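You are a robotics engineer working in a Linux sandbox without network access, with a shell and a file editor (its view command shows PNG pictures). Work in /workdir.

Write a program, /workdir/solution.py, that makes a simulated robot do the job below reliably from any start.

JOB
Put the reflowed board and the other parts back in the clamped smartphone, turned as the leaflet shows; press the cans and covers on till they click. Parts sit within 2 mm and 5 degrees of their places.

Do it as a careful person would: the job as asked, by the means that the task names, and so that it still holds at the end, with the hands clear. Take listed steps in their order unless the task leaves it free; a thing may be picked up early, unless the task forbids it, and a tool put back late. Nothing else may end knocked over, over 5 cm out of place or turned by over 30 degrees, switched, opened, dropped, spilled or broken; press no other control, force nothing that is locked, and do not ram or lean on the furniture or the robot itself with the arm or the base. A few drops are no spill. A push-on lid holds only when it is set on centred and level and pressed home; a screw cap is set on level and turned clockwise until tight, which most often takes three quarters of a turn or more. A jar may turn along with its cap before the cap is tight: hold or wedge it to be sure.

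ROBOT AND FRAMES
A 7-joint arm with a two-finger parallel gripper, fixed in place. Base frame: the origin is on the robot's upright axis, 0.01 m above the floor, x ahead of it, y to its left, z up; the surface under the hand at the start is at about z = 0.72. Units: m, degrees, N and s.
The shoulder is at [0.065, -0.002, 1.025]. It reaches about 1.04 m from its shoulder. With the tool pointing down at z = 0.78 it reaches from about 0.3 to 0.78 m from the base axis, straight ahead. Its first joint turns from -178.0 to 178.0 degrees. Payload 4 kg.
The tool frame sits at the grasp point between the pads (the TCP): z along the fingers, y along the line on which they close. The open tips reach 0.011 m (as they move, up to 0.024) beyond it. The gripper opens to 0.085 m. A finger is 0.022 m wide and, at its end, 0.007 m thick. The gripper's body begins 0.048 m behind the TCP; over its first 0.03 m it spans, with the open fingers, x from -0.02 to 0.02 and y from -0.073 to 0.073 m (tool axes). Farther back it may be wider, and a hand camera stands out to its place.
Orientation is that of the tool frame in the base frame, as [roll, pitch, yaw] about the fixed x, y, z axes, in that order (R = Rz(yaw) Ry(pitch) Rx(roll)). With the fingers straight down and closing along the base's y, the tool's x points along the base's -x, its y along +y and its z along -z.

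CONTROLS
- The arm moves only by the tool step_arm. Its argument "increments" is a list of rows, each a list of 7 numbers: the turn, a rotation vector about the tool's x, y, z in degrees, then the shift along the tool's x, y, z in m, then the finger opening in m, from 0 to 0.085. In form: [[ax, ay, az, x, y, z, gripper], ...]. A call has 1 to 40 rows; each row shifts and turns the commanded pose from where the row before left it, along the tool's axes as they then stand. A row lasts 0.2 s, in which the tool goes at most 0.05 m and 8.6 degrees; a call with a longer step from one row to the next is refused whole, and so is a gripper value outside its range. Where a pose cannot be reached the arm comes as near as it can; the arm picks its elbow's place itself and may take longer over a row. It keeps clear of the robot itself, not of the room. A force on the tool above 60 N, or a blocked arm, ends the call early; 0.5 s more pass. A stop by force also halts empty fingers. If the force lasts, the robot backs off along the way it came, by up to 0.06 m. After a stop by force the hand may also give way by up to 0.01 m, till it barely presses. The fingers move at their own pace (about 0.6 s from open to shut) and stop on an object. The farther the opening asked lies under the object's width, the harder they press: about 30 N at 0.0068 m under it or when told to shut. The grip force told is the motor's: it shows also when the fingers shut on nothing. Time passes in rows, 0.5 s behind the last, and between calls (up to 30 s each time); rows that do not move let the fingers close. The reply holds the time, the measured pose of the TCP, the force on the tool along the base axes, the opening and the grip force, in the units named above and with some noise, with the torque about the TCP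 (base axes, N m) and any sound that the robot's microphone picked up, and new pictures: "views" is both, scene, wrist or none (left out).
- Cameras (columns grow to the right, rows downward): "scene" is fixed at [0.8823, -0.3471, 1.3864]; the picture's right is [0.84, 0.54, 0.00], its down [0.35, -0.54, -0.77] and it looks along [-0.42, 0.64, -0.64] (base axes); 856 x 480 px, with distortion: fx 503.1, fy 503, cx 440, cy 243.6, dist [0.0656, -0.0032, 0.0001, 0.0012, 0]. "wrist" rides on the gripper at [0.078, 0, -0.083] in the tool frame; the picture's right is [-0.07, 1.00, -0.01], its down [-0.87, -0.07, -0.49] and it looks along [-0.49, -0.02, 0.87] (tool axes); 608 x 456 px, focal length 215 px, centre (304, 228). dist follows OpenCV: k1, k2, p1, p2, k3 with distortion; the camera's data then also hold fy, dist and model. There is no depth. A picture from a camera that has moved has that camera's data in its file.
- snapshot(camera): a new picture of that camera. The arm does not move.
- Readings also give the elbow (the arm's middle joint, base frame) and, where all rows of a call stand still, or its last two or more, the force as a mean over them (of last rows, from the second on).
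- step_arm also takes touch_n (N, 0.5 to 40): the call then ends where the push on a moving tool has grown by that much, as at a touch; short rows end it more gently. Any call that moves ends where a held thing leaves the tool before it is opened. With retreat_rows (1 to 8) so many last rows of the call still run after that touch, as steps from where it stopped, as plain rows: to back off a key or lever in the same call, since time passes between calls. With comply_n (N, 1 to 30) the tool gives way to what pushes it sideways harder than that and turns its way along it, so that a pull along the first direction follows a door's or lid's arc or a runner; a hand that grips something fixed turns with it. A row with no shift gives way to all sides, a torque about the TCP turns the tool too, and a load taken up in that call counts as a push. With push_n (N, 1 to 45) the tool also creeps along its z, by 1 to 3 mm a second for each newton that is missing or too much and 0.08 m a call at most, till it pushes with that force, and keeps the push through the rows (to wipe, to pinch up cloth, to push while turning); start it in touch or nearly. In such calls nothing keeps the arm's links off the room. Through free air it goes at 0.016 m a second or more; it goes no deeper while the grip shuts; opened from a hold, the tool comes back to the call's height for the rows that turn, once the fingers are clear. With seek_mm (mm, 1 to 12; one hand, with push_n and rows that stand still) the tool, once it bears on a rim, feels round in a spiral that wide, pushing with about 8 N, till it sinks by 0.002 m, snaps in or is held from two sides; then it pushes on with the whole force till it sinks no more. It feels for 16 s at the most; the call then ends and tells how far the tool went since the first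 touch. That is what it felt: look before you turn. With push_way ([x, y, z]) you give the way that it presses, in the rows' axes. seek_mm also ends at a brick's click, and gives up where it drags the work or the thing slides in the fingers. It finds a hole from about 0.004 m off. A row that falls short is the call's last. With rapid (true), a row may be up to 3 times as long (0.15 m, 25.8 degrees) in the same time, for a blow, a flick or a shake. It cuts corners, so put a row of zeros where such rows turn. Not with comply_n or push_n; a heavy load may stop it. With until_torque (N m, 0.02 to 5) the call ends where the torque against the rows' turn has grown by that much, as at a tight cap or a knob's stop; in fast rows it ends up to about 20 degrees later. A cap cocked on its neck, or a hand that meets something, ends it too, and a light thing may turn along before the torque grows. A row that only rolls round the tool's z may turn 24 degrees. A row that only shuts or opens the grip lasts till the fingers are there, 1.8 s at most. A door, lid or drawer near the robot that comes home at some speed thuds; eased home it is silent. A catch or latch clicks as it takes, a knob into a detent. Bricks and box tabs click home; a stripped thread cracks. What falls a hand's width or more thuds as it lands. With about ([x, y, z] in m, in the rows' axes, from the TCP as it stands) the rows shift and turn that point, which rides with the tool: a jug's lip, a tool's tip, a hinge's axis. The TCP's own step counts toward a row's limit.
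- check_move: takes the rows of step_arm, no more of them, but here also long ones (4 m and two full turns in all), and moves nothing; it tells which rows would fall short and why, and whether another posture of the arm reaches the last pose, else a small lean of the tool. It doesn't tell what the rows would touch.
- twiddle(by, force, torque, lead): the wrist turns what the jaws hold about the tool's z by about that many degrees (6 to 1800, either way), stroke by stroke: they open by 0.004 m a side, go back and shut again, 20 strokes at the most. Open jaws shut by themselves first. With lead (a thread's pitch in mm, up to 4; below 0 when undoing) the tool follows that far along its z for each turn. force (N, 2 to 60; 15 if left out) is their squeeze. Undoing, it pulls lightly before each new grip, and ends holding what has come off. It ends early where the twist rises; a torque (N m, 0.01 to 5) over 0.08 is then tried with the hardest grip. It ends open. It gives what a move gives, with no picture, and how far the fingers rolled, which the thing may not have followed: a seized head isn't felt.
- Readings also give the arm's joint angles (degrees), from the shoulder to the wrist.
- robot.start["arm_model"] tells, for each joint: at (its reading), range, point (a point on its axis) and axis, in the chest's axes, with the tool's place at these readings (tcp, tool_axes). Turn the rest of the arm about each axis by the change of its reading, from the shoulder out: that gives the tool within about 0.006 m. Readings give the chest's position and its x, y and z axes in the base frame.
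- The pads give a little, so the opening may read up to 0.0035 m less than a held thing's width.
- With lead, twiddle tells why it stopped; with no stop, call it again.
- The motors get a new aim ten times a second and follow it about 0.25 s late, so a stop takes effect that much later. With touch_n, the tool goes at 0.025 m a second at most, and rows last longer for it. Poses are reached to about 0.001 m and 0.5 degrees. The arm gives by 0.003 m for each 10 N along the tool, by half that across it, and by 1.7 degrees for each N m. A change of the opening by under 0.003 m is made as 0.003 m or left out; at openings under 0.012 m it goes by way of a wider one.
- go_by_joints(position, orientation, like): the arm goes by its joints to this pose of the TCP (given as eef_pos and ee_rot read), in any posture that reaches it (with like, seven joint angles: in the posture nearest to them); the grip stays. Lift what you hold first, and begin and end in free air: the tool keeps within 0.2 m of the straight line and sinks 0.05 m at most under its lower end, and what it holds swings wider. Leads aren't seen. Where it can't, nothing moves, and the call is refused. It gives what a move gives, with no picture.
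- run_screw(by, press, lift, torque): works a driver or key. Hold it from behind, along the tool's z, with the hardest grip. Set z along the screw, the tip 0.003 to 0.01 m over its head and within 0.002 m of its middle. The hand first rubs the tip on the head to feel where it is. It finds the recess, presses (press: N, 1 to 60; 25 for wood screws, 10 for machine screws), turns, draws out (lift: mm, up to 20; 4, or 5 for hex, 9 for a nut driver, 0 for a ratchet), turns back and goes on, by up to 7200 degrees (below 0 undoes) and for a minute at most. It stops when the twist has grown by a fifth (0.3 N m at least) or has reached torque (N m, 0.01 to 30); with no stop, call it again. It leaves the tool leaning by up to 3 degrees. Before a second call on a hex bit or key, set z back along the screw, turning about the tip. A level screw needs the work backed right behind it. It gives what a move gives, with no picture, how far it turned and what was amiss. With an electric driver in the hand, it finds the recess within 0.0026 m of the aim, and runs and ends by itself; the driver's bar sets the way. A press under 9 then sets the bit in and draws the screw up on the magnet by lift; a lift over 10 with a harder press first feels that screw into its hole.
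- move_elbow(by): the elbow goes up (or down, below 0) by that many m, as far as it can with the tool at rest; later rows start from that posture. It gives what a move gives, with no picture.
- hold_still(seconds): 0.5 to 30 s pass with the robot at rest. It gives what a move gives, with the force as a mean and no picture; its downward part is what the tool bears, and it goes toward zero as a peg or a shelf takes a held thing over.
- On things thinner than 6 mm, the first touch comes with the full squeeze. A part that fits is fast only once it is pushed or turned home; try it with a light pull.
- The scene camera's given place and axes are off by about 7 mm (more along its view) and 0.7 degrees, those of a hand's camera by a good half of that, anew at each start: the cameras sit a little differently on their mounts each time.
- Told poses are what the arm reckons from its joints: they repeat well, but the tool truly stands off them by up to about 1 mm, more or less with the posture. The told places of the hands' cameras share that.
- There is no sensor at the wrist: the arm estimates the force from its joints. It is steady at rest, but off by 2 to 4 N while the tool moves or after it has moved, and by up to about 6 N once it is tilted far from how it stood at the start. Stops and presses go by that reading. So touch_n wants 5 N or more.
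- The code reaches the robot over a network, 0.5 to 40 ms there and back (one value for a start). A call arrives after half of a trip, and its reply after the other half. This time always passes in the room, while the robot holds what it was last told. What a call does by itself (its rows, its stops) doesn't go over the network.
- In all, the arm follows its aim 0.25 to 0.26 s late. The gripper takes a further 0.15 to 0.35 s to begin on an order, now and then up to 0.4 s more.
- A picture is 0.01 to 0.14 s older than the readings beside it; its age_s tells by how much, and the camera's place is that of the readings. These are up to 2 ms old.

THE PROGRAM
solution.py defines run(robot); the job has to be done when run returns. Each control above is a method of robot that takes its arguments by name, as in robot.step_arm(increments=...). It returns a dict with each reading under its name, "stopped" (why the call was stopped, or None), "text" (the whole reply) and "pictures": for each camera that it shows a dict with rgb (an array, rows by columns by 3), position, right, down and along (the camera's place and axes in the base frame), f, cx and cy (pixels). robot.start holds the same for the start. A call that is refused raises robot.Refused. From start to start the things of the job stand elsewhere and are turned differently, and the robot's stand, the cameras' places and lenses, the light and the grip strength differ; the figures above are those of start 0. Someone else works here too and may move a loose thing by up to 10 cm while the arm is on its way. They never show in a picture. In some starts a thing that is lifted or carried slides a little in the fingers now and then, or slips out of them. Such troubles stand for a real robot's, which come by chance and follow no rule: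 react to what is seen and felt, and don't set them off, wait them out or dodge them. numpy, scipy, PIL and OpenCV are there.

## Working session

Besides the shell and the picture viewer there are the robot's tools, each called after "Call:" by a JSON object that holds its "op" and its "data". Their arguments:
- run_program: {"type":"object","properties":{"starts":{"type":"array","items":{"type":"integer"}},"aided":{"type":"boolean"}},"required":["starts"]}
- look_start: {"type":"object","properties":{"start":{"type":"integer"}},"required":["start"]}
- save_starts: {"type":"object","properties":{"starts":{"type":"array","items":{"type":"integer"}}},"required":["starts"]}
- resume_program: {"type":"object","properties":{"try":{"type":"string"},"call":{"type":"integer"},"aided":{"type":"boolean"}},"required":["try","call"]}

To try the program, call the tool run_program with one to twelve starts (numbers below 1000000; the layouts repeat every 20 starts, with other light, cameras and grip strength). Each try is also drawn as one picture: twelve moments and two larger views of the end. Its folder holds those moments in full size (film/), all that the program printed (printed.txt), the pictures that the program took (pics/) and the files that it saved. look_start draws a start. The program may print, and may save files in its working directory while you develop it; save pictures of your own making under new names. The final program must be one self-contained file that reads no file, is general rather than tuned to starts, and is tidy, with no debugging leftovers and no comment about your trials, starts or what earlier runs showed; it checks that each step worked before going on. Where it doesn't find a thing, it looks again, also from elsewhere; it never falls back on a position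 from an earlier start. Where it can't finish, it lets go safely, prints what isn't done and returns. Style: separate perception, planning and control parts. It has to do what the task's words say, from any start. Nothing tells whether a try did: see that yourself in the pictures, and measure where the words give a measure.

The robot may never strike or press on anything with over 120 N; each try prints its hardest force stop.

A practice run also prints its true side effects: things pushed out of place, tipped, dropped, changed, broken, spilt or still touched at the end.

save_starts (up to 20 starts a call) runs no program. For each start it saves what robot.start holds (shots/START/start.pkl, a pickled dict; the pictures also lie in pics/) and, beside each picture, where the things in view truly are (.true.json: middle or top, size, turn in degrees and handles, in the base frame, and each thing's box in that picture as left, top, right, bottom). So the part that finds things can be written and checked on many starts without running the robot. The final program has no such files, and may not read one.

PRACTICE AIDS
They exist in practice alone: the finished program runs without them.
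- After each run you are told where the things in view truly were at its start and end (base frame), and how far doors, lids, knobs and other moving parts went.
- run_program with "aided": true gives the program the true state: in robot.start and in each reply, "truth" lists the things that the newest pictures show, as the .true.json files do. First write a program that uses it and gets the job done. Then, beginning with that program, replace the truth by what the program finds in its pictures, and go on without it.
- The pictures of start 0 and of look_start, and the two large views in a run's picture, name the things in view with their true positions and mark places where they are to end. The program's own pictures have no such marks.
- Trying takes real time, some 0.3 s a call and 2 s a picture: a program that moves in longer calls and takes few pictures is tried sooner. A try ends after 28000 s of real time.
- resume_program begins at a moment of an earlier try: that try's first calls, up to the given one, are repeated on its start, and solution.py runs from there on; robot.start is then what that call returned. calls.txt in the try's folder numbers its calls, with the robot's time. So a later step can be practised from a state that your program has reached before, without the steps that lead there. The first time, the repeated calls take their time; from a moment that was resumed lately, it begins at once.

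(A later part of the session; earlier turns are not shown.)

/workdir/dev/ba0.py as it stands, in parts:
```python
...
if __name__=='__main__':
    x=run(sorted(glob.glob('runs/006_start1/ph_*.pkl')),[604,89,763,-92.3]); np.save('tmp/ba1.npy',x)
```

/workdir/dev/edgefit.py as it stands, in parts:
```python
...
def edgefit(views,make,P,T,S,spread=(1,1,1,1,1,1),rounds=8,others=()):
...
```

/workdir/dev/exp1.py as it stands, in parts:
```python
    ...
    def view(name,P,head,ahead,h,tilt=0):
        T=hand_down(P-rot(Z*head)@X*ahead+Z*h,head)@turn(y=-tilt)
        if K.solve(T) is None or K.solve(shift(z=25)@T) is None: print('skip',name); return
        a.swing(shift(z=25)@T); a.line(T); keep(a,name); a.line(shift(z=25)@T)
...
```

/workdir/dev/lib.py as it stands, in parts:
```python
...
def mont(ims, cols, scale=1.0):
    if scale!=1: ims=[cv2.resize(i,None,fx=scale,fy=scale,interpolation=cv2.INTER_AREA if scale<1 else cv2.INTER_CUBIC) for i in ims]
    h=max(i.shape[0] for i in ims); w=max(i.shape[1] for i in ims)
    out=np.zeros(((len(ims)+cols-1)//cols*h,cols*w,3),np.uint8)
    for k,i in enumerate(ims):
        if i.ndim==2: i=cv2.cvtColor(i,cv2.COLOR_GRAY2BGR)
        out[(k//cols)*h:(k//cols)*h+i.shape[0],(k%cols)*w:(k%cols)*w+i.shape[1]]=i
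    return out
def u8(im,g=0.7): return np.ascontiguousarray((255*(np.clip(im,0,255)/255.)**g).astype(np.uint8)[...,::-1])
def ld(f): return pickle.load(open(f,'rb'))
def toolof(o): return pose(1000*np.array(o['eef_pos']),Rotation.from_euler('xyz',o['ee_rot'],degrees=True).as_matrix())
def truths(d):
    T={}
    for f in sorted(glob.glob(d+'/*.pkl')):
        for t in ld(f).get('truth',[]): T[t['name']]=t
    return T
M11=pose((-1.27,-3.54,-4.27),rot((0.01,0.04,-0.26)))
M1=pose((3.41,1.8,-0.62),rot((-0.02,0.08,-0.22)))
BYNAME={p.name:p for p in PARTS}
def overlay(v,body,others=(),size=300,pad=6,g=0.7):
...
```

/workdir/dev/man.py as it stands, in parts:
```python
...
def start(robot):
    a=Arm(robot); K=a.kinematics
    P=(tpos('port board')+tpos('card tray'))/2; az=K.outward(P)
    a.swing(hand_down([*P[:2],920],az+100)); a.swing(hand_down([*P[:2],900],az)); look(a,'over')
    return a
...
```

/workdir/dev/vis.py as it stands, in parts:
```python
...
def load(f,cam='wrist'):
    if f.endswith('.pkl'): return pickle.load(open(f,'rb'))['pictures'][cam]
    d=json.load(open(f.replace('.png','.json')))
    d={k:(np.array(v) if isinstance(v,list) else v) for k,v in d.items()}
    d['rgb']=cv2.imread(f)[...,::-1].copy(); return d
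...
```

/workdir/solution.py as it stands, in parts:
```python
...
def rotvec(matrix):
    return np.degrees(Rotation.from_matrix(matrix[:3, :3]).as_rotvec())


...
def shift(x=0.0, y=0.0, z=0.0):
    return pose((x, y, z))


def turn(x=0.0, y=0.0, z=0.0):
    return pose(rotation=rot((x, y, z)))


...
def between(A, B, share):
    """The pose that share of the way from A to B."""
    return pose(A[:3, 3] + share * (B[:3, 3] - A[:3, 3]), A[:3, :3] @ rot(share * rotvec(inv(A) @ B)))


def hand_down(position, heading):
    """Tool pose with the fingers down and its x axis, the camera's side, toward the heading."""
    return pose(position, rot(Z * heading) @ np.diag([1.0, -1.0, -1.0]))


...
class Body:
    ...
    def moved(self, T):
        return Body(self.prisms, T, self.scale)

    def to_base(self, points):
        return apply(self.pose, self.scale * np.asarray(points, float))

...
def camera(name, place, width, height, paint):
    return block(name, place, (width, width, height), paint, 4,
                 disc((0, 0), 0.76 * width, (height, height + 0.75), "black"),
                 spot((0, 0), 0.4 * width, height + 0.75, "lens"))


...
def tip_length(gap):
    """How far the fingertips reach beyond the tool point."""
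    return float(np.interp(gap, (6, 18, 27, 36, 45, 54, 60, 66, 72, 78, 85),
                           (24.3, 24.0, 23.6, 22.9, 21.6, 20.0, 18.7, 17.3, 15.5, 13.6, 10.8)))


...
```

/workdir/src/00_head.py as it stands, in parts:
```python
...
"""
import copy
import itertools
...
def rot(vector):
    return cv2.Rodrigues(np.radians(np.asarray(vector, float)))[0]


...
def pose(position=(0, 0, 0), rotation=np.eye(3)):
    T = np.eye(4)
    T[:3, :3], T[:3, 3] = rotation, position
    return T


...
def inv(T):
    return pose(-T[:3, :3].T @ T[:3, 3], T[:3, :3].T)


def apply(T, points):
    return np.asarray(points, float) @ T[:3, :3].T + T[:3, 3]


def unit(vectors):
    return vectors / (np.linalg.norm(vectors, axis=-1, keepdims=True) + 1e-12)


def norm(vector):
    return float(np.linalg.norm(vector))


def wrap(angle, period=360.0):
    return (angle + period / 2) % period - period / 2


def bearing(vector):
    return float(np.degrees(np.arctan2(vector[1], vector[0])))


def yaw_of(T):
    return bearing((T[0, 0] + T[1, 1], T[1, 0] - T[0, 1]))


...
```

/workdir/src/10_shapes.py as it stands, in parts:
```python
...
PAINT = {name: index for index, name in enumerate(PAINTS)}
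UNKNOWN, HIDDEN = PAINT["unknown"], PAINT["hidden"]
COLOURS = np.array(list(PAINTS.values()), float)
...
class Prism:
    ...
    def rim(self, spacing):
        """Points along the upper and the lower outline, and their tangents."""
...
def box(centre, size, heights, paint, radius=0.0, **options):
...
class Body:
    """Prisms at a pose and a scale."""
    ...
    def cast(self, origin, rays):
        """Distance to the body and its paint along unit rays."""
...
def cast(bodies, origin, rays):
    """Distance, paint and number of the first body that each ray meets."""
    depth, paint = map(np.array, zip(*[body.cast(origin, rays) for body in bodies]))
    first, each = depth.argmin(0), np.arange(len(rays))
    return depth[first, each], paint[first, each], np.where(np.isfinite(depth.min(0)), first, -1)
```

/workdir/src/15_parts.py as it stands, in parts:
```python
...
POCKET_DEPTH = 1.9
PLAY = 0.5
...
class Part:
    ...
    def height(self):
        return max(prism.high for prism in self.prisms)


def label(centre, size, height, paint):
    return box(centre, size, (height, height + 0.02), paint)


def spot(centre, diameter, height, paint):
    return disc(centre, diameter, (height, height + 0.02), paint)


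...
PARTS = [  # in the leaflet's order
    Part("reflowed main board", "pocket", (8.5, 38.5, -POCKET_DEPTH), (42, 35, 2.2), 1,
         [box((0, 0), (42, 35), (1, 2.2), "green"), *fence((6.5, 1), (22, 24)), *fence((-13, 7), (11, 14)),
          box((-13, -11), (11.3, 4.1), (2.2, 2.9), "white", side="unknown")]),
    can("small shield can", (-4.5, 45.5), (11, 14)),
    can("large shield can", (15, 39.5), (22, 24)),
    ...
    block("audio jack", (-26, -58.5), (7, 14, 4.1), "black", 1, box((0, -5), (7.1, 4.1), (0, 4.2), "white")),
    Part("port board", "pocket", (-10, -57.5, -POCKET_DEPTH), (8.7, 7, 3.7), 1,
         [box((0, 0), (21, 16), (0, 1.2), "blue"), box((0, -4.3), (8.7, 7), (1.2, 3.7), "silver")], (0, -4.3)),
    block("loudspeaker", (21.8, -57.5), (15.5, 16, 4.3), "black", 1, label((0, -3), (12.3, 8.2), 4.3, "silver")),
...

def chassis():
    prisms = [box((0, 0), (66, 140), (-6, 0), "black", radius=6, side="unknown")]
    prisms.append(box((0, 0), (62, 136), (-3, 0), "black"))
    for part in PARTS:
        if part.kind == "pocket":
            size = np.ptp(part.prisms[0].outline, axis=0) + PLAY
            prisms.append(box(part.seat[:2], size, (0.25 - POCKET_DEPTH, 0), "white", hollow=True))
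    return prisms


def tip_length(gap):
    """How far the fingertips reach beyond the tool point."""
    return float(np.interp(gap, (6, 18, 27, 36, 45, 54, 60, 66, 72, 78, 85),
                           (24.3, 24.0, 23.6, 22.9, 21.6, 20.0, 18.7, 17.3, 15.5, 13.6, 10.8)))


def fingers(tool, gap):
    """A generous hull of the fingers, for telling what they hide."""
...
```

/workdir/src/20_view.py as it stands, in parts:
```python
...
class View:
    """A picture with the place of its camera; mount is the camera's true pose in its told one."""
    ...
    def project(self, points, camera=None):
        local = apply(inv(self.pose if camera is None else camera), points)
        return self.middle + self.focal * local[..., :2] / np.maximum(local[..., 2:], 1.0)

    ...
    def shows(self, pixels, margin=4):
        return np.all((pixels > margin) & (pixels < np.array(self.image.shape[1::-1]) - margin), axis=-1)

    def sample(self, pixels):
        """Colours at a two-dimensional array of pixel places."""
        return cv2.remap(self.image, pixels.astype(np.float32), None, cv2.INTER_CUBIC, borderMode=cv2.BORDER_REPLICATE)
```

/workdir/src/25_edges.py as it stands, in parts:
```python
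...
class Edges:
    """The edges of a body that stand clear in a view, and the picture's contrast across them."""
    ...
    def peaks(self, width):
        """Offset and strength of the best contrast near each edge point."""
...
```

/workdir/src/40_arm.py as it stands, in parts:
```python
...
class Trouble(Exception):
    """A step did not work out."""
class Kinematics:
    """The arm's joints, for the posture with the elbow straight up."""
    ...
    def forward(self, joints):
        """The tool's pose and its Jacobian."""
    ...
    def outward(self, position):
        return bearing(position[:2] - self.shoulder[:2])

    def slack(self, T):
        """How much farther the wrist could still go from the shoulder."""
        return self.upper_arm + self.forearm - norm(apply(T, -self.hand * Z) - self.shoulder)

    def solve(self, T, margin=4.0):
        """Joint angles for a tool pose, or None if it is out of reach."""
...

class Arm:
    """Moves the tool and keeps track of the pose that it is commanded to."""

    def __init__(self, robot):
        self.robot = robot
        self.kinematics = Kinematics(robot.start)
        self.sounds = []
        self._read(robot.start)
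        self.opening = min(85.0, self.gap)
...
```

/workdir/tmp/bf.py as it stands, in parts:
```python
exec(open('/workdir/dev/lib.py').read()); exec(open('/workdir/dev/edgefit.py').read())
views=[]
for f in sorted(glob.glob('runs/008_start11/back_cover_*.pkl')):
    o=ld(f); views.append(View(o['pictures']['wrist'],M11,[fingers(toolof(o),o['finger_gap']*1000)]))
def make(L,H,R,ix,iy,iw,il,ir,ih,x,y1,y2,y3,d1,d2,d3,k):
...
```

View /workdir/tmp/w20a.png

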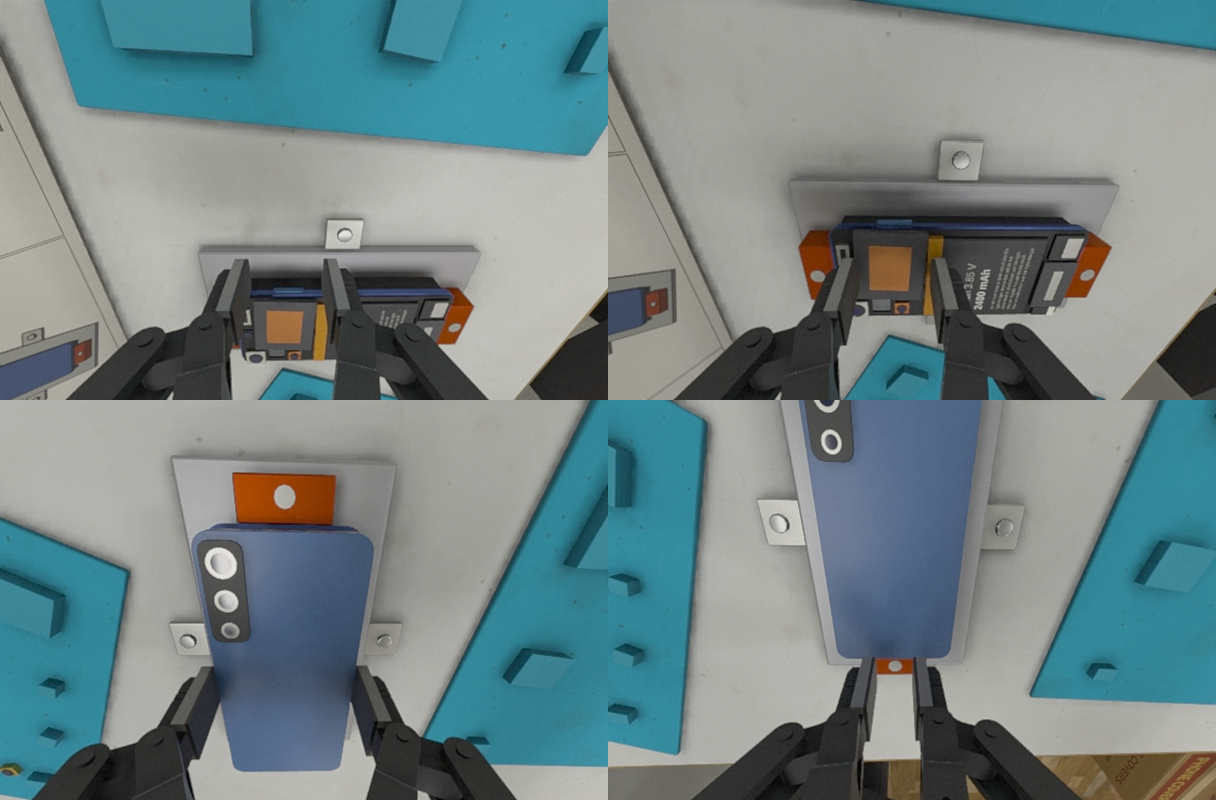

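```bash
cd /workdir && python - <<'E'
exec(open('/workdir/dev/lib.py').read())
ims=[]
for s in range(20):
    o=ld(f'shots/{s}/start.pkl'); v=View(o['pictures']['scene'])
    import json
    t=json.load(open(glob.glob(f'shots/{s}/pics/*scene.true.json')[0])); t=t if isinstance(t,list) else list(t.values())[0]
    P=np.array([1000*np.array(q.get('centre') or q.get('middle')) for q in t if q['name'] in BYNAME or 'board' in q['name']])
    u=v.project(P); c=(u.min(0)+u.max(0))/2
    ims.append(cv2.warpAffine(u8(v.image,1),np.array([[.8,0,150-.8*c[0]],[0,.8,90-.8*c[1]]]),(300,180)))
    if s<1: print([q['name'] for q in t]); print([q for q in t if 'parts board' in q['name']])
cv2.imwrite('tmp/sc20.png',mont(ims,4))
E
```

```text
Traceback (most recent call last):
  File "<stdin>", line 7, in <module>
TypeError: 'float' object is not iterable
```

View /workdir/tmp/sc20.png

```text
The path /workdir/tmp/sc20.png does not exist. Please provide a valid path.
```

```bash
cd /workdir && cat >> dev/lib.py <<'E'
import json
def shot_truth(s):
    t=json.load(open(glob.glob(f'shots/{s}/pics/*scene.true.json')[0])); return [v for v in t.values() if isinstance(v,list)][0]
E
python - <<'E'
exec(open('/workdir/dev/lib.py').read())
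ims=[]
for s in range(20):
    o=ld(f'shots/{s}/start.pkl'); v=View(o['pictures']['scene']); t=shot_truth(s)
    P=np.array([1000*np.array(q.get('centre') or q.get('middle')) for q in t if q['name'] in BYNAME or 'board' in q['name']])
    u=v.project(P); c=(u.min(0)+u.max(0))/2
    ims.append(cv2.warpAffine(u8(v.image,1),np.array([[.8,0,150-.8*c[0]],[0,.8,90-.8*c[1]]]),(300,180)))
    if s<1: print([q['name'] for q in t if q['name'] not in BYNAME]); print([q for q in t if 'parts board' in q['name']])
    print(s,o['eef_pos'],P[:,2].min(),np.median(P[:,2]),end=' | ')
cv2.imwrite('tmp/sc20.png',mont(ims,4))
E
```

```text
[]
[]
0 [0.2024, 0.4355, 0.972] 728.0 736.0 | 1 [0.5085, 0.0318, 1.0143] 742.0 753.0 | 2 [0.4928, 0.0696, 0.9835] 749.0 752.0 | 3 [0.1565, 0.4326, 1.0341] 736.0 745.0 | 4 [0.4736, 0.2554, 1.0643] 744.0 751.0 | 5 [0.2979, 0.3508, 1.0306] 743.0 749.5 | 6 [0.4273, 0.3363, 1.0636] 748.0 750.0 | 7 [0.4685, -0.2755, 1.0893] 746.0 754.0 | 8 [0.4293, -0.3332, 0.9801] 741.0 747.0 | 9 [0.3085, 0.34, 1.0378] 739.0 747.0 | 10 [0.4589, -0.029, 1.0289] 741.0 750.0 | 11 [0.2527, 0.4035, 0.98] 730.0 736.0 | 12 [0.4639, 0.2833, 1.0667] 752.0 755.0 | 13 [0.4706, -0.0449, 1.0805] 743.0 750.0 | 14 [0.5194, -0.1609, 1.0204] 744.0 751.0 | 15 [0.2831, 0.3194, 1.0081] 733.0 740.5 | 16 [0.076, 0.3685, 0.9913] 740.0 748.5 | 17 [0.351, 0.2968, 1.0079] 746.0 749.0 | 18 [0.5395, 0.0688, 1.0113] 746.0 748.0 | 19 [0.4472, 0.106, 1.0947] 752.0 755.0 | 
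```

View /workdir/tmp/sc20.png

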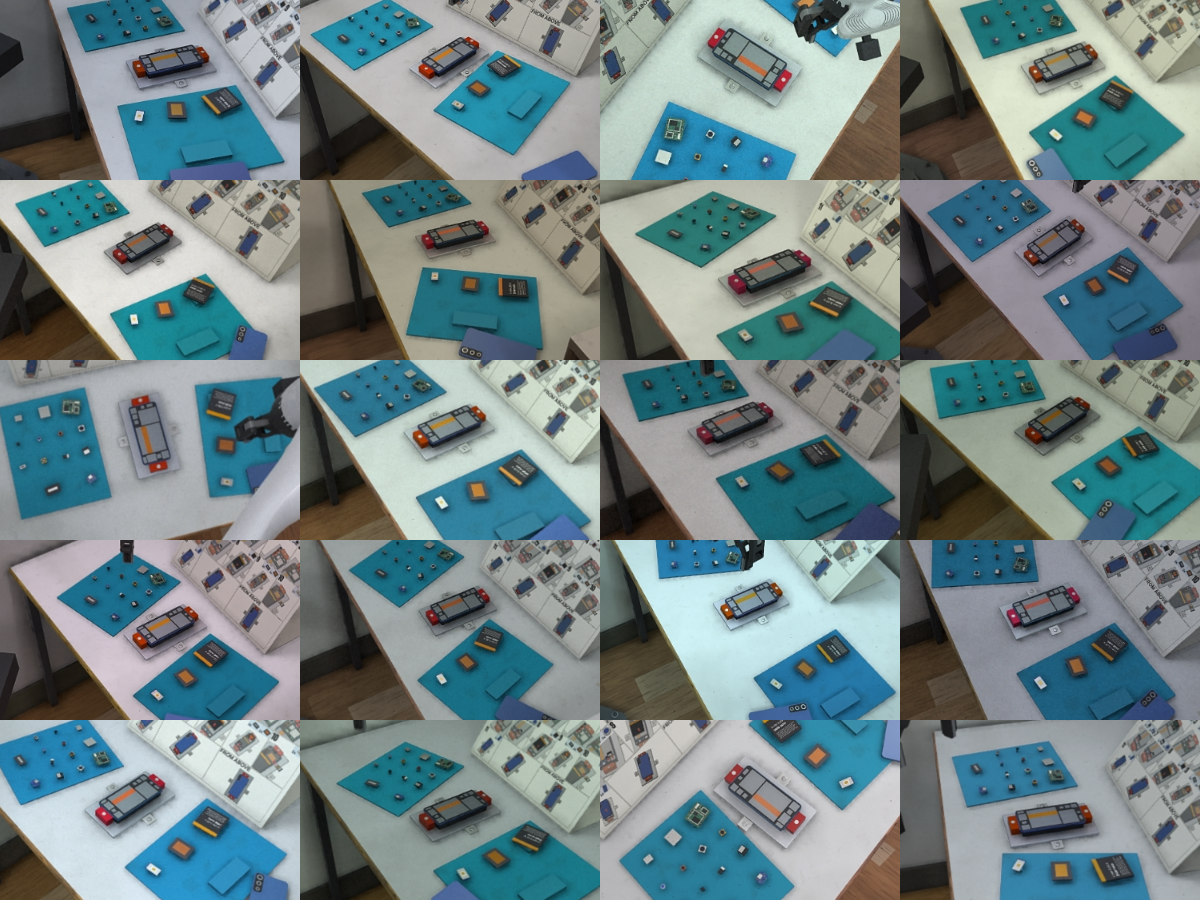

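```bash
cd /workdir && cat > tmp/pf.py <<'E'
exec(open('/workdir/dev/lib.py').read()); exec(open('/workdir/dev/edgefit.py').read())
def make(w,l,r,lz,bz,cy,cw,cl,cz,dy,dd,sx,sw,pw,pl,pz):
    prisms=[box((0,0),(pw,pl),(pz-.1,pz),"white",side="unknown"),box((0,0),(66,140),(bz,lz),"blue",radius=7),box((0,0),(w,l),(lz-1,0),"black",radius=r)]
    for part in PARTS:
        if part.kind == "pocket":
            prisms.append(box(part.seat[:2], np.ptp(part.prisms[0].outline, axis=0) + PLAY, (0.25 - POCKET_DEPTH, 0), "white", hollow=True))
    prisms.append(label((sx,-13.8),(sw,64),.25-POCKET_DEPTH,"orange"))
    for e in (-1,1): prisms+=[box((0,e*cy),(cw,cl),(cz-.2,cz),"red"),spot((0,e*dy),dd,cz,"white")]
    return prisms
P=dict(w=63.6,l=137.6,r=5.8,lz=-1.5,bz=-6,cy=79,cw=40,cl=18,cz=-4,dy=80,dd=8,sx=-12,sw=10,pw=92,pl=180,pz=-20)
for run,M,T,s in (('008_start11',M11,pose((481.32,253.35,751.1),rot(Z*-50.64)),1.058),('006_start1',M1,pose((606.05,92.45,765.6),rot(Z*-92.17)),.975)):
    views=[]
    for f in sorted(glob.glob(f'runs/{run}/ph_[ct]*.pkl'))[:10]:
        o=ld(f); views.append(View(o['pictures']['wrist'],M,[fingers(toolof(o),o['finger_gap']*1000)]))
    b=edgefit(views,make,P,T,s,[.1]*6,rounds=5)
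cv2.imwrite('tmp/pf1.png',mont([overlay(v,b,size=500) for v in views[:2]],2))
E
time OMP_NUM_THREADS=1 python tmp/pf.py
```

```text
{'w': 62.8, 'l': 136.7, 'r': 3.54, 'lz': -1.63, 'bz': -7.42, 'cy': 77.81, 'cw': 38.49, 'cl': 17.59, 'cz': -1.63, 'dy': 80.02, 'dd': 8.23, 'sx': -10.0, 'sw': 11.71, 'pw': 97.49, 'pl': 187.22, 'pz': -21.69} [481.47 253.34 751.17] -50.63475521954798 0.17987898625309548 med 0.12005515894474345
{'w': 62.96, 'l': 136.86, 'r': 3.27, 'lz': -1.53, 'bz': -1.62, 'cy': 81.51, 'cw': 39.7, 'cl': 12.52, 'cz': -2.68, 'dy': 80.81, 'dd': 8.16, 'sx': -9.98, 'sw': 11.85, 'pw': 98.11, 'pl': 187.87, 'pz': -22.06} [606.05  92.34 765.65] -92.18021478975955 0.1509123491661337 med 0.11053513396865924
real	2m54.622s
user	2m53.493s
sys	0m0.412s
```

```bash
cd /workdir && cat > tmp/pf2.py <<'E'
exec(open('/workdir/dev/lib.py').read())
T=pose((481.32,253.35,751.1),rot(Z*-50.64)); s=1.058
xs=np.arange(-30,30,.1)
for f in sorted(glob.glob(f'runs/008_start11/ph_[ct]*.pkl')):
    o=ld(f); v=View(o['pictures']['wrist'],M11)
    for e in (1,-1):
        ys=e*np.arange(60,110,.1); gx,gy=np.meshgrid(xs,ys); px=v.project(apply(T,s*np.stack([gx,gy,gx*0-2.5],-1)))
        if not v.shows(px[:350]).all(): continue
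        im=v.sample(px); red=(im[...,0]>2*im[...,1])&(im[...,0]>60)
        if red.sum()<50000: continue
        n,l,st,c=cv2.connectedComponentsWithStats((~red).astype(np.uint8)); d=[(xs[int(c[i,0])].round(1),ys[int(c[i,1])].round(1)) for i in range(1,n) if 3000<st[i,4]<7000]
        print(apply(inv(T),v.eye).round()/1,'x',xs[red[270]][[0,-1]],'y',ys[red[:,400]][[0,-1]],np.array(d))
E
OMP_NUM_THREADS=1 python tmp/pf2.py
```

```text
[ 36. -14. 106.] x [-18.9  19.5] y [71.1 87.3] [[-0.3 81. ]]
[ 36. -14. 106.] x [-12.6  19.1] y [-70.6 -87. ] [[ -0.4 -80.3]]Traceback (most recent call last):
  File "/workdir/tmp/pf2.py", line 12, in <module>
    print(apply(inv(T),v.eye).round()/1,'x',xs[red[270]][[0,-1]],'y',ys[red[:,400]][[0,-1]],np.array(d))
                                            ~~~~~~~~~~~~^^^^^^^^
IndexError: index 0 is out of bounds for axis 0 with size 0
```

```bash
cd /workdir && python - <<'E'
s=open('src/15_parts.py').read()
a=s.index('def chassis'); b=s.index('def tip_length')
s=s[:a]+'''def chassis():
    floor = 0.25 - POCKET_DEPTH
    prisms = [box((0, 0), (66, 140), (-7, -1.5), "unknown", radius=7), box((0, 0), (63, 137), (-3, 0), "black", radius=5)]
    for part in PARTS:
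        if part.kind == "pocket":
            prisms.append(box(part.seat[:2], np.add(part.size[:2], PLAY), (floor, 0), "white", hollow=True))
    return [*prisms, label((-10, -13.8), (12, 64), floor, "orange")]


def clamps():
    return [prism for end in (-1, 1)
            for prism in (box((0, end * 79), (39, 17), (-20, -2), "red"), spot((0, end * 80.5), 8, -2, "white"))]


'''+s[b:]
s=s.replace('''(8.7, 7, 3.7), 1,
         [box((0, 0), (21, 16), (0, 1.2), "blue"), box((0, -4.3), (8.7, 7), (1.2, 3.7), "silver")], (0, -4.3)),''','''(21, 16, 1.2), 1,
         [box((0, 0), (21, 16), (0, 1.2), "blue"), box((0, -4.3), (8.7, 7), (1.2, 3.7), "silver")]),''')
open('src/15_parts.py','w').write(s)
E
cat > src/20_view.py <<'E'
# =============================================================================================
# Perception: pictures
# =============================================================================================

def white_balance(picture):
    """Gains that bring the palest large surface, the bench, to a standard grey."""
    colours = picture["rgb"][::4, ::4].reshape(-1, 3).astype(np.float32)
    paleness = colours.min(1)
    return 180 / np.maximum(np.median(colours[paleness >= np.percentile(paleness, 75)], axis=0), 10)


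def tones(colours):
    """Log brightness, and hue and saturation as one complex number."""
    red, green, blue = np.moveaxis(np.log(np.maximum(colours, 0) + 20), -1, 0)
    return (red + green + blue) / 3, (red - green) / 2 ** 0.5 + 1j * (red + green - 2 * blue) / 6 ** 0.5


def likeness(seen, paint):
    """How well tones suit a paint, from 0 to 1."""
    brightness, colour = tones(COLOURS[paint].astype(np.float32))
    return np.exp(-0.5 * (((seen[0] - brightness) / 0.5) ** 2 + (abs(seen[1] - colour) / (0.14 + 0.3 * abs(colour))) ** 2))


class View:
    """A picture with the place of its camera; mount is the camera's true pose in its told one."""

    def __init__(self, picture, mount=np.eye(4), blockers=(), gain=1.0):
        axes = np.array([picture["right"], picture["down"], picture["along"]]).T
        self.told = pose(1000 * np.array(picture["position"]), Rotation.from_matrix(axes).as_matrix())
        self.pose = self.told @ mount
        self.focal = np.array([picture["f"], picture.get("fy", picture["f"])])
        self.middle = np.array([picture["cx"], picture["cy"]]) - 0.5
        self.image = (gain * picture["rgb"]).astype(np.float32)
        if "dist" in picture:
            matrix = np.vstack([np.column_stack([np.diag(self.focal), self.middle]), Z])
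            self.image = cv2.undistort(self.image, matrix, np.array(picture["dist"]))
        self.blockers = list(blockers)

    @property
    def eye(self):
        return self.pose[:3, 3]

    def project(self, points, camera=None):
        local = apply(inv(self.pose if camera is None else camera), points)
        return self.middle + self.focal * local[..., :2] / np.maximum(local[..., 2:], 1.0)

    def rays(self, pixels):
        return unit(np.insert((pixels - self.middle) / self.focal, 2, 1.0, -1)) @ self.pose[:3, :3].T

    def shows(self, pixels, margin=4):
        return np.all((pixels > margin) & (pixels < np.array(self.image.shape[1::-1]) - margin), axis=-1)

    def sample(self, pixels):
        """Colours at a two-dimensional array of pixel places."""
        return cv2.remap(self.image, pixels.astype(np.float32), None, cv2.INTER_CUBIC, borderMode=cv2.BORDER_REPLICATE)

    @functools.cached_property
    def clear(self):
        """For every fourth row and column, whether the blockers leave it free."""
        grid = 4.0 * np.dstack(np.meshgrid(*map(range, self.image[::4, ::4].shape[1::-1])))
        depths = [body.cast(self.eye, self.rays(grid.reshape(-1, 2)))[0].reshape(grid.shape[:2]) for body in self.blockers]
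        return np.isinf([np.full(grid.shape[:2], np.inf), *depths]).all(0).astype(np.uint8)


E
cat > src/22_search.py <<'E'
# =============================================================================================
# Perception: searching a picture for a thing
# =============================================================================================

def from_above(bodies, points):
    """Height and paint of what lies uppermost at each point."""
    origin = np.append(points[:, :2].mean(0), 1e6)
    rays = unit(points - origin)
    depth, paint, _ = cast(bodies, origin, rays)
    return origin[2] + depth * rays[:, 2], paint


def scattered(points, count):
    """Numbers of that many points which lie far apart."""
    chosen, distance = [], np.linalg.norm(points - points.mean(0), axis=1) + 1e3
    for _ in range(min(count, len(points))):
        chosen.append(distance.argmax())
        distance = np.minimum(distance, np.linalg.norm(points - points[chosen[-1]], axis=1))
    return chosen


class Pattern:
    """How a thing looks from above: some points in each of its paints, and some on its edges."""

    def __init__(self, prisms, symmetry):
        body = [Body(prisms, np.eye(4))]
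        self.radius = max(np.linalg.norm(prism.outline, axis=1).max() for prism in prisms)
        self.step = float(np.clip(self.radius / 18, 0.6, 2.0))
        turns = int(np.ceil(2 * np.pi * self.radius / (2.5 * self.step) / symmetry))
        self.yaws = np.arange(turns) * 360 / symmetry / turns

        side = np.arange(-self.radius, self.radius, self.step / 3)
        grid = np.dstack(np.meshgrid(side, side, 0)).reshape(-1, 3)
        heights, paints = from_above(body, grid)
        self.level = np.median(heights[paints != UNKNOWN])
        self.patches = {}
        for paint in set(paints) - {UNKNOWN}:
            depth = cv2.distanceTransform((paints == paint).reshape(len(side), -1).astype(np.uint8), cv2.DIST_L2, 3).ravel()
            if depth.max() > 3.5 and paint != PAINT["lens"]:
                inner = grid[depth > min(0.45 * depth.max(), 6)]
                self.patches[paint] = inner[scattered(inner, 16)]

        points, tangents = map(np.vstack, zip(*[prism.rim(self.step) for prism in prisms]))
        points, normals = points * (1, 1, 0), np.cross(tangents, Z)
        paints = [from_above(body, points + way * normals)[1] for way in (-1.4 * self.step, -0.05, 0.05, 1.4 * self.step)]
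        clean = np.flatnonzero((paints[0] == paints[1]) & (paints[1] != paints[2]) & (paints[2] == paints[3]))
        clean = clean[scattered(points[clean], 40)]
        self.points, self.facings = points[clean], np.degrees(np.arctan2(normals[clean, 1], normals[clean, 0]))


class Chart:
    """A view redrawn from straight above, true to scale at one height."""

    def __init__(self, view, centre, radius, step):
        self.side = step * np.arange(-int(radius / step), int(radius / step) + 1)
        pixels = view.project(centre + np.dstack(np.meshgrid(self.side, self.side, 0))).astype(np.float32)
        self.seen = cv2.erode(cv2.remap(view.clear, pixels / 4, None, cv2.INTER_NEAREST), np.ones((3, 3)))
        blur = max(0.1, 0.4 * step * view.focal[0] / max(view.eye[2] - centre[2], 50))
        image = cv2.remap(cv2.GaussianBlur(view.image, (0, 0), blur), pixels, None, cv2.INTER_LINEAR)
        self.tones = tones(image)
        gx, gy = (cv2.Sobel(np.sqrt(np.maximum(image, 0) + 10), -1, *order, scale=1 / 8) for order in ((1, 0), (0, 1)))
        straight, slanted = (gx * gx - gy * gy).sum(2), (2 * gx * gy).sum(2)
        self.edges = []
        for angle in np.arange(8) * np.pi / 4:
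            strength = np.sqrt(np.maximum(straight * float(np.cos(angle)) + slanted * float(np.sin(angle))
                                          - 0.5 * np.hypot(straight, slanted), 0))
            self.edges.append(cv2.dilate(self.seen * strength / (strength + 0.4), np.ones((3, 3))))


@dataclass
class Sighting:
    score: float
    pose: np.ndarray
    view: View


def sight(view, pattern, centre, radius, scales, count=3):
    """The likeliest poses of an upright thing whose foot is near the centre, and at its height."""
    top = np.add(centre, Z * pattern.level * np.mean(scales))
    border = int(pattern.radius * max(scales) / pattern.step) + 2
    chart = Chart(view, top, radius + (border + 1) * pattern.step, pattern.step)
    paints = {paint: chart.seen * likeness(chart.tones, paint) for paint in pattern.patches}
    side = chart.side[border:-border]

    def mean_at(maps, points):
        total = np.zeros((len(side),) * 2, np.float32)
        for values, (column, row, _) in zip(maps, border + np.rint(points / pattern.step).astype(int)):
            total += values[row:row + len(side), column:column + len(side)]
        return total / len(points)

    best, yaws = np.zeros((2, len(side), len(side)), np.float32)
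    for yaw, scale in itertools.product(pattern.yaws, scales):
        R = scale * rot(-Z * yaw)
        score = mean_at([chart.edges[i] for i in np.rint((pattern.facings + yaw) / 22.5).astype(int) % 8], pattern.points @ R)
        colour = np.prod([mean_at(itertools.repeat(paints[paint]), points @ R) for paint, points in pattern.patches.items()], 0)
        score *= colour ** (1 / len(paints))
        yaws[score > best] = yaw
        best = np.maximum(best, score)

    sightings, smooth = [], cv2.GaussianBlur(best, (0, 0), 0.8)
    for _ in range(count):
        column, row = cv2.minMaxLoc(smooth)[3]
        T = pose(np.add(centre, (side[column], side[row], 0)), rot(Z * yaws[row, column]))
        sightings.append(Sighting(float(best[row, column] * (smooth[row, column] > 0)), T, view))
        cv2.circle(smooth, (column, row), border // 2, 0, -1)
    return sightings


E
sed -i 's/^import copy/import copy\nimport functools/' src/00_head.py
cat > tmp/sp.py <<'E'
exec(open('/workdir/dev/lib.py').read())
t=time.time(); P=Pattern(chassis()+clamps(),1); print(time.time()-t,len(P.yaws),P.patches.keys(),P.level)
out={}
for s in range(20):
    o=ld(f'shots/{s}/start.pkl'); pic=o['pictures']['scene']; v=View(pic,gain=white_balance(pic)); t=time.time()
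    r=sight(v,P,np.r_[1000*np.array(o['eef_pos'][:2]),760],400,[1.0]); out[s]=r[0].pose
    print(s,white_balance(pic),[round(q.score,2) for q in r],r[0].pose[:2,3],round(yaw_of(r[0].pose)),round(wrap(yaw_of(r[0].pose)+90-bearing(r[0].pose[:2,3]))),round(norm(r[0].pose[:2,3])),round(norm(r[0].pose[:2,3]-1000*np.array(o['eef_pos'][:2]))),round(time.time()-t,1))
pickle.dump(out,open('tmp/phones.pkl','wb'))
E
OMP_NUM_THREADS=1 python tmp/sp.py
```

```text
0.17774605751037598 113 dict_keys([np.int64(9), np.int64(2), np.int64(10), np.int64(4)]) -1.6499990000156686
0 [1.05 1.02 0.97] [0.41, 0.12, 0.1] [552.4 357.5] -38 19 658 359 0.8
1 [1.04 1.05 1.07] [0.51, 0.11, 0.09] [614.5  95.8] -92 -11 622 124 0.8
2 [0.95 0.86 0.9 ] [0.5, 0.12, 0.11] [558.8 211.6] -51 18 598 157 0.7
3 [0.91 0.88 0.98] [0.44, 0.09, 0.09] [512.5 362.6] -38 16 628 363 0.8
4 [0.93 0.94 0.98] [0.3, 0.09, 0.1] [433.6 289.4] -45 12 521 52 0.8
5 [1.14 1.18 1.34] [0.34, 0.1, 0.09] [601.9 350.8] -48 12 697 304 0.8
6 [0.9  0.9  0.99] [0.26, 0.08, 0.08] [545.3 360.3] -45 12 654 120 0.8
7 [1.18 1.24 1.18] [0.4, 0.1, 0.1] [ 550.5 -211.5] -96 15 590 104 0.8
8 [1.03 1.01 0.99] [0.58, 0.11, 0.11] [ 523.3 -151.2] -86 20 545 205 0.8
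9 [0.95 0.88 0.93] [0.45, 0.1, 0.1] [644.5 128. ] -83 -4 657 397 0.8
10 [1.2  1.22 1.26] [0.24, 0.09, 0.08] [626.9  81. ] -89 -7 632 201 0.8
11 [1.18 1.11 1.22] [0.41, 0.11, 0.11] [468.7 253.5] -51 11 533 263 0.8
12 [0.91 0.97 0.94] [0.45, 0.12, 0.11] [551.9 355.3] -51 6 656 114 0.8
13 [1.11 1.07 1.08] [0.43, 0.11, 0.1] [ 656.6 -212.9] -96 12 690 251 0.8
14 [0.98 0.84 0.84] [0.45, 0.09, 0.08] [ 637.4 -132.9] -96 6 651 121 0.7
15 [1.25 1.22 1.15] [0.34, 0.08, 0.08] [589.1 197.4] -92 -21 621 329 0.7
16 [0.86 0.8  0.79] [0.09, 0.08, 0.08] [268.  198.5] -137 -84 334 256 0.7
17 [1.05 0.96 1.02] [0.33, 0.09, 0.09] [519.  370.8] -41 13 638 184 0.7
18 [0.93 0.94 0.94] [0.42, 0.12, 0.11] [505.5 370.8] -38 16 627 304 0.7
19 [1.06 1.02 1.02] [0.37, 0.1, 0.09] [455.2 402. ] -38 10 607 296 0.7
```

```bash
cd /workdir && sed -i "s/np.r_\[1000\*np.array(o\['eef_pos'\]\[:2\]),760\],400/(450,0,760),650/; s/^    print(s,white/    if s==16: print(s,white/" tmp/sp.py && cat >> tmp/sp.py <<'E'
R={}
for s in range(20):
    for t in shot_truth(s):
        c=1000*np.array(t['centre']); p=apply(inv(out[s]),c); n=t['name']
        if n in BYNAME and n not in('back cover',): n='A' if p[0]<0 else 'B'
        R.setdefault(n,[]).append(np.r_[p,norm(c[:2]-(62,0))])
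        if n=='back cover': print(s,p[:2].round(),'r',round(norm(c[:2]-(62,0))),'long axis vs radial',round(wrap(t['yaw']+90-bearing(c[:2]-(62,0)))),t['tilt'],end=' | ')
for n,v in R.items(): print('\n',n,len(v),np.min(v,0).round(),np.max(v,0).round())
print([t for t in truths('runs/020_start11').values() if t['name'] in('leaflet','blue parts board')])
E
OMP_NUM_THREADS=1 python tmp/sp.py
```

```text
0.1852409839630127 113 dict_keys([np.int64(9), np.int64(2), np.int64(10), np.int64(4)]) -1.6499990000156686
16 [0.86 0.8  0.79] [0.36, 0.09, 0.09] [538. 300.] -41 19 616 467 2.0
0 [324. -68.] r 710 long axis vs radial -147 5 | 1 [394. -89.] r 535 long axis vs radial -167 0 | 3 [ 269. -185.] r 549 long axis vs radial 137 4 | 4 [372. -25.] r 620 long axis vs radial 74 3 | 5 [381. -84.] r 734 long axis vs radial 178 4 | 7 [380. -54.] r 708 long axis vs radial 35 4 | 8 [ 257. -171.] r 520 long axis vs radial 145 0 | 9 [349.  15.] r 660 long axis vs radial -149 6 | 10 [395.   1.] r 647 long axis vs radial -139 3 | 11 [ 290. -146.] r 481 long axis vs radial 58 4 | 13 [379. -35.] r 786 long axis vs radial -15 2 | 14 [ 306. -130.] r 593 long axis vs radial 22 3 | 15 [347.  71.] r 603 long axis vs radial 31 5 | 16 [354.  36.] r 771 long axis vs radial 69 3 | 
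 A 219 [-334. -184.  -26.  328.] [-92. 104.  -4. 739.]

 B 60 [ 117. -164.  -26.  395.] [249. 112.  -4. 749.]

 back cover 14 [ 257. -185.  -32.  481.] [395.  71. -14. 786.]

 blue parts board 10 [-231.  -76.  -27.  533.] [283.   6. -15. 690.]

 leaflet 2 [-84. 262. 103. 820.] [ 29. 267. 120. 846.]
[{'name': 'blue parts board', 'centre': [0.294, 0.427, 0.728], 'size': [0.222, 0.286, 0.014], 'yaw': -76.0, 'tilt': 0, 'foot_top_z': [0.721, 0.734]}, {'name': 'leaflet', 'centre': [0.711, 0.399, 0.851], 'size': [0.413, 0.19, 0.261], 'yaw': -53.0, 'tilt': 0, 'foot_top_z': [0.721, 0.982]}]
```

```bash
cd /workdir
python - <<'E'
s=open('src/25_edges.py').read()
a=s.index('@dataclass\nclass Fit')
s=s[:a]+'''@dataclass
class Fit:
    body: Body
    support: float          # share of the expected edges that the pictures show
    count: int              # number of expected edge points


def align(views, body, spread, others=(), search=True, rounds=3):
    """Fit a body to views of it; spread gives the expected errors of its position and turn in its own axes."""
    spread = np.array(spread, float)

    def model(values):
        return body.moved(body.pose @ pose(values[:3] * spread[:3], rot(values[3:] * spread[3:])))

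    def observe(values, reach):
        """The edges, and how far each moves across itself with each value."""
        edges = [Edges(view, model(values), others, reach) for view in views]
        nudged = [model(values + step) for step in 1e-3 * np.eye(6)]
        return edges, [1e3 * np.column_stack([((e.view.project(b.to_base(e.points)) - e.pixels) * e.across).sum(1)
                                              for b in nudged]) for e in edges]

    values = np.zeros(6)
    if search:
        size = np.ptp(body.prisms[0].outline, axis=0).max()
        error = spread[:3].max() + size / 2 * np.radians(spread[3:].max())
        reach = np.ceil(min(25, 2 + 2.5 * error * views[0].focal[0] / norm(views[0].eye - body.pose[:3, 3])))
        edges, slopes = observe(values, reach)
        noise, best = np.random.default_rng(0), values[None]
        for width, count in ((1.0, 900), (0.4, 400), (0.2, 300), (0.1, 200)):
            trials = np.vstack([best, best[np.arange(count) % len(best)] + width * noise.normal(size=(count, 6))])
            scores = sum(e.score(trials @ slope.T) for e, slope in zip(edges, slopes))
            best = trials[np.argsort(-scores * np.exp(-0.01 * (trials ** 2).sum(1)), kind="stable")[:10]]
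        values = best[0]

    for width in np.geomspace(1.5, 0.8, rounds):
        edges, slopes = observe(values, 3)
        slope = np.vstack(slopes)
        offset, strength = map(np.concatenate, zip(*[e.peaks(width) for e in edges]))
        step = np.zeros(6)
        for tolerance in width * np.array([1, 0.7, 0.5, 0.4, 0.4]):
            weight = 10 * strength ** 2 / (1 + ((offset - slope @ step) / tolerance) ** 2) ** 1.5
            step = np.linalg.solve(slope.T * weight @ slope + np.eye(6), slope.T @ (weight * offset) - values)
        values = values + step
    found = (abs(offset - slope @ step) < 0.7) & (strength > 0.2)
    return Fit(model(values), found.sum() / max(len(found), 10), len(found))


def calibrate(views, bodies):
    """The body and the camera's mount that agree best with separate fits of one body to each view."""
    marks = np.array(list(itertools.product((-25, 25), (-55, 0, 55), [0])))
    seen = [view.project(body.to_base(marks)) for view, body in zip(views, bodies)]

    def model(values):
        return (Body(bodies[0].prisms, bodies[-1].pose @ pose(values[:3], rot(values[3:6])), 1 + 0.06 * values[6]),
                pose(4 * values[7:10], rot(0.4 * values[10:])))

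    def errors(values):
        body, mount = model(values)
        misses = [view.project(body.to_base(marks), view.told @ mount) - pixels for view, pixels in zip(views, seen)]
        return np.r_[np.ravel(misses) / 0.5, values[6:], body.pose[:2, 2] / 0.003]

    return model(least_squares(errors, np.zeros(13), loss="soft_l1").x)


'''
open('src/25_edges.py','w').write(s)

s=open('src/40_arm.py').read()
a=s.index('class Arm:')
s=s[:a].rstrip()+'''

    def leaned(self, T, pivot=None, slack=10.0):
        """The pose, leaned outward about a point as far as it takes to reach it."""
        pivot = pose(T[:3, 3] if pivot is None else pivot)
        axis = rot(Z * self.outward(T[:3, 3])) @ -Y
        for angle in range(40):
            leaned = pivot @ turn(*(angle * axis)) @ inv(pivot) @ T
            if self.slack(leaned) > slack:
                break
        return leaned


class Arm:
    """Moves the tool and keeps track of the pose that it is commanded to."""

    def __init__(self, robot):
        self.robot = robot
        self.kinematics = Kinematics(robot.start)
        self._read(robot.start)
        self.opening = min(85.0, self.gap)
        self.aim = self.tool

    def _read(self, reply):
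        self.reply = reply
        self.tool = pose(1000 * np.array(reply["eef_pos"]),
                         Rotation.from_euler("xyz", reply["ee_rot"], degrees=True).as_matrix())
        self.joints = np.array(reply["joint angles"])
        self.force = np.array(reply["force"])
        self.gap = 1000 * reply["finger_gap"]
        self.squeeze = reply["grasp_force"]
        self.stopped = reply["stopped"]
        self.clicked = any(line.startswith("heard") and ("snap" in line or "click" in line) for line in reply["text"].splitlines())
        hook(self)  #DBG

    def _call(self, control, **arguments):
        """One call of the robot. Only a stop because a thing has left the fingers is no trouble."""
        try:
            self._read(control(**arguments))
        except self.robot.Refused as refusal:
            self.aim = self.tool
            raise Trouble(f"the robot refused a move ({refusal})") from refusal
        if self.stopped:
            self.aim = self.tool
            if "left the tool" not in self.reply["text"]:
                raise Trouble(f"the arm was stopped ({self.stopped})")

    def _follow(self, waypoints, **options):
        """One call through the waypoints, in the robot's own resolution so that the aim stays known."""
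        rows = []
        for waypoint in waypoints:
            step = inv(self.aim) @ waypoint
            angles, offset = np.round(rotvec(step), 2), np.round(step[:3, 3], 1)
            self.aim = self.aim @ pose(offset, rot(angles))
            rows.append([float(v) for v in (*angles, *(offset / 1000), round(self.opening, 1) / 1000)])
        self._call(self.robot.step_arm, increments=rows, **options)

    def line(self, target, pace=20.0):
        """Move straight; pace is the length of a row."""
        for _ in range(3):
            step = inv(self.aim) @ target
            count = int(np.clip(np.ceil(max(norm(step[:3, 3]) / pace, norm(rotvec(step)) / 5) - 0.1), 1, 40))
            self._follow([between(self.aim, target, (i + 1) / count) for i in range(count)])
            if not self.stopped:
                return

    def swing(self, target):
        """Move by the joints through free air, in legs short enough for the tool to keep its height."""
        joints = self.kinematics.solve(target)
        if joints is None:
            raise Trouble("a pose is out of reach")
        middle = self.kinematics.forward((self.joints + joints) / 2)[0]
        sag = (self.tool[2, 3] + target[2, 3]) / 2 - middle[2, 3]
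        if sag > 4 and abs(joints - self.joints).max() > 10 and self.kinematics.solve(shift(z=sag) @ middle) is not None:
            self.swing(shift(z=sag) @ middle)
        for _ in range(3):
            self._call(self.robot.go_by_joints, position=(target[:3, 3] / 1000).tolist(), like=joints.tolist(),
                       orientation=Rotation.from_matrix(target[:3, :3]).as_euler("xyz", degrees=True).tolist())
            if not self.stopped and norm(target[:3, 3] - self.tool[:3, 3]) < 2:
                self.aim = target
                return
        self.aim = self.tool
        raise Trouble("the arm did not get to a pose")

    def grip(self, opening):
        self.opening = float(np.clip(opening, 0, 85))
        self.line(self.aim)

    def rest(self):
        """Stay where the tool is, without pressing on anything."""
        self.line(pose(self.tool[:3, 3], self.aim[:3, :3]))

    def lag(self, way):
        """How far the tool is held back from its aim."""
        return float((self.aim[:3, 3] - self.tool[:3, 3]) @ way)

    def creep(self, target, pace=1.5):
        """Go to the target in short steps; stop early, and return True, if the tool touches something."""
        origin, way = self.aim, target[:3, 3] - self.aim[:3, 3]
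        count = max(1, round(norm(way) / pace))
        for i in range(count):
            self.line(between(origin, target, (i + 1) / count))
            if self.lag(unit(way)) > 1.3:
                return True
        return False

    def photograph(self, camera):
        """Wait until the arm is at rest and take a picture."""
        self._follow([self.aim], views=camera)
        return self.reply["pictures"][camera]


'''
open('src/40_arm.py','w').write(s)
E
cat > src/50_survey.py <<'E'
# =============================================================================================
# Planning: where to look
# =============================================================================================

WORK_AREA = (450.0, 0.0, 760.0), 650.0   # middle and half width of where the arm could reach a phone


class Lookout:
    """Takes the hand's camera round to find the phone and the parts."""

    def __init__(self, arm):
        self.arm = arm
        self.mount, self.gain = np.eye(4), None
        self.phone = None

    def look(self):
        picture = self.arm.photograph("wrist")
        if self.gain is None:
            self.gain = white_balance(picture)
        keep(self)  #DBG
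        return View(picture, self.mount, [fingers(self.arm.tool, self.arm.gap)], self.gain)

    def look_down(self, point, height, swivel=0.0, ahead=35.0):
        """Look from above with the fingertips that high over a point, and the point that far toward the camera."""
        kinematics = self.arm.kinematics
        T = hand_down(point + Z * (height + tip_length(0)), kinematics.outward(point) + swivel) @ shift(x=-ahead)
        self.arm.swing(kinematics.leaned(T, point))
        return self.look()

    def spot_phone(self, pattern):
        """Roughly where the phone is: by the fixed camera, or else by the hand's from several places."""
        picture = self.arm.robot.start["pictures"]["scene"]
        for azimuth in (0, 35, -35, 70, -70, None):
            found = sight(View(picture, gain=white_balance(picture)), pattern, *WORK_AREA, (0.95, 1.05), 1)[0]
            if found.score > 0.17:
                return found.pose
            if azimuth is not None:
                self.look_down(rot(Z * azimuth) @ (550, 0, WORK_AREA[0][2]), 200)
                picture = self.arm.reply["pictures"]["wrist"]
        raise Trouble("the phone is nowhere to be seen")

    def measure_phone(self):
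        """Find the phone's pose and size, and with them how the camera truly sits on the hand."""
        pattern = Pattern(chassis() + clamps(), 1)
        phone, views, bodies = Body(chassis(), self.spot_phone(pattern)), [], []
        for swivel, height in ((0, 140), (70, 90), (140, 30), (70, 20), (0, 25), (-70, 20), (-140, 25), (-90, 110)):
            view = self.look_down(phone.pose[:3, 3], height, swivel)
            fits = []
            for scale in (phone.scale,) if len(views) > 2 else phone.scale * np.arange(0.88, 1.13, 0.04):
                T = sight(view, pattern, phone.pose[:3, 3], 45, [scale], 1)[0].pose
                fits.append(align([view], Body(phone.prisms, T, scale), (1.5, 1.5, 3, 0.5, 0.5, 1.5)))
            fit = align([view], max(fits, key=lambda fit: fit.support).body, (2, 2, 4, 1, 1, 1), search=False)
            log('phone view', swivel, fit.support, fit.count, fit.body.scale)  #DBG
            if fit.support > 0.5:
                views.append(view)
                bodies.append(fit.body)
                phone, self.mount = calibrate(views, bodies)
        if len(views) < 5:
            raise Trouble("the phone could not be measured")

        spot = phone.to_base((8.5, 34, -POCKET_DEPTH))
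        T = hand_down(spot + Z * tip_length(14), yaw_of(phone.pose) + 90)
        self.arm.grip(14)
        self.arm.swing(shift(z=40) @ T)
        self.arm.line(shift(z=15) @ T)
        if not self.arm.creep(shift(z=-15) @ T):
            raise Trouble("the phone could not be felt")
        error = Z * (self.arm.tool[2, 3] - T[2, 3])
        log('touch', error[2], self.arm.force, self.arm.gap)  #DBG
        self.arm.line(shift(z=40) @ T)
        self.mount = pose(error @ views[0].told[:3, :3]) @ self.mount
        self.phone = phone.moved(pose(error) @ phone.pose)
        log('phone', self.phone.pose, self.phone.scale, 'mount', self.mount, 'gain', self.gain)  #DBG


E
cat > dev/dbg.py <<'E'
import pickle, time
np.set_printoptions(suppress=True, precision=2, linewidth=220)
TRUTH = {}
CALLS = [-1]
NP = [0]
_calls = open('calls_log.txt', 'a'); _log = open('log.txt', 'a')
def d6(T): return np.r_[T[:3,3],rotvec(T)].round(2)
def fmt(a):
    if isinstance(a,np.ndarray): return '['+' '.join(f'{v:.2f}'.rstrip('0').rstrip('.') for v in (d6(a) if a.shape==(4,4) else a.ravel()))+']'
    return f'{a:.3g}' if isinstance(a,(float,np.floating)) and abs(a)<1 else f'{a:.3f}'.rstrip('0') if isinstance(a,(float,np.floating)) else str(a)
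def log(*a): print(f'{CALLS[0]}/{NP[0]}',*map(fmt,a),file=_log,flush=True)
def hook(arm):
    o = arm.reply; CALLS[0] += 1
    for t in o.get('truth') or []: TRUTH[t['name']] = t
    known = ('time', 'eef_pos', 'ee_rot', 'force', 'wrist_torque', 'finger_gap', 'grasp_force', 'joint', 'elbow', 'chest', 'mean force', 'stops so far')
    extra = [l for l in o['text'].split('\n') if not l.startswith(known)]
    print(CALLS[0], o['time'], fmt(arm.tool[:3, 3]), 'err', fmt(arm.tool[:3, 3] - getattr(arm, 'aim', arm.tool)[:3, 3]), o['ee_rot'], 'F', o['force'], 'gap', round(arm.gap, 1), o['grasp_force'], ' | '.join(extra), file=_calls, flush=True)
    if any(extra): log('  !',*extra)
def keep(lookout):
    NP[0]+=1; o=dict(lookout.arm.reply); p=dict(o['pictures']['wrist']); p['rgb']=cv2.imencode('.png',p['rgb'])[1]; o['pictures']={'wrist':p}
    o.update(mount=lookout.mount,gain=lookout.gain,phone=lookout.phone and (lookout.phone.pose,lookout.phone.scale))
    pickle.dump(o,open(f'{NP[0]:03d}.pkl','wb'))


E
cat > exp.sh <<'E'
#!/bin/bash
cd /workdir; cat src/0*.py dev/dbg.py src/[1-9]*.py "$@" > solution.py; python -m py_compile solution.py
E
cat > dev/exp12.py <<'E'
def run(robot):
    a=Arm(robot); L=Lookout(a); L.measure_phone(); a.grip(85)
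    for x,y in ((-150,50),(-280,50),(-280,-110),(-150,-110),(180,-110),(180,50),(340,30),(340,-130)):
        L.look_down(apply(L.phone.pose,(x,y,0)),70,0,25)
E
./exp.sh dev/exp12.py; df -h /workdir | tail -1; du -sh runs
```

```text
/dev/vda        252G  2.2G   79G   3% /
682M	runs
```

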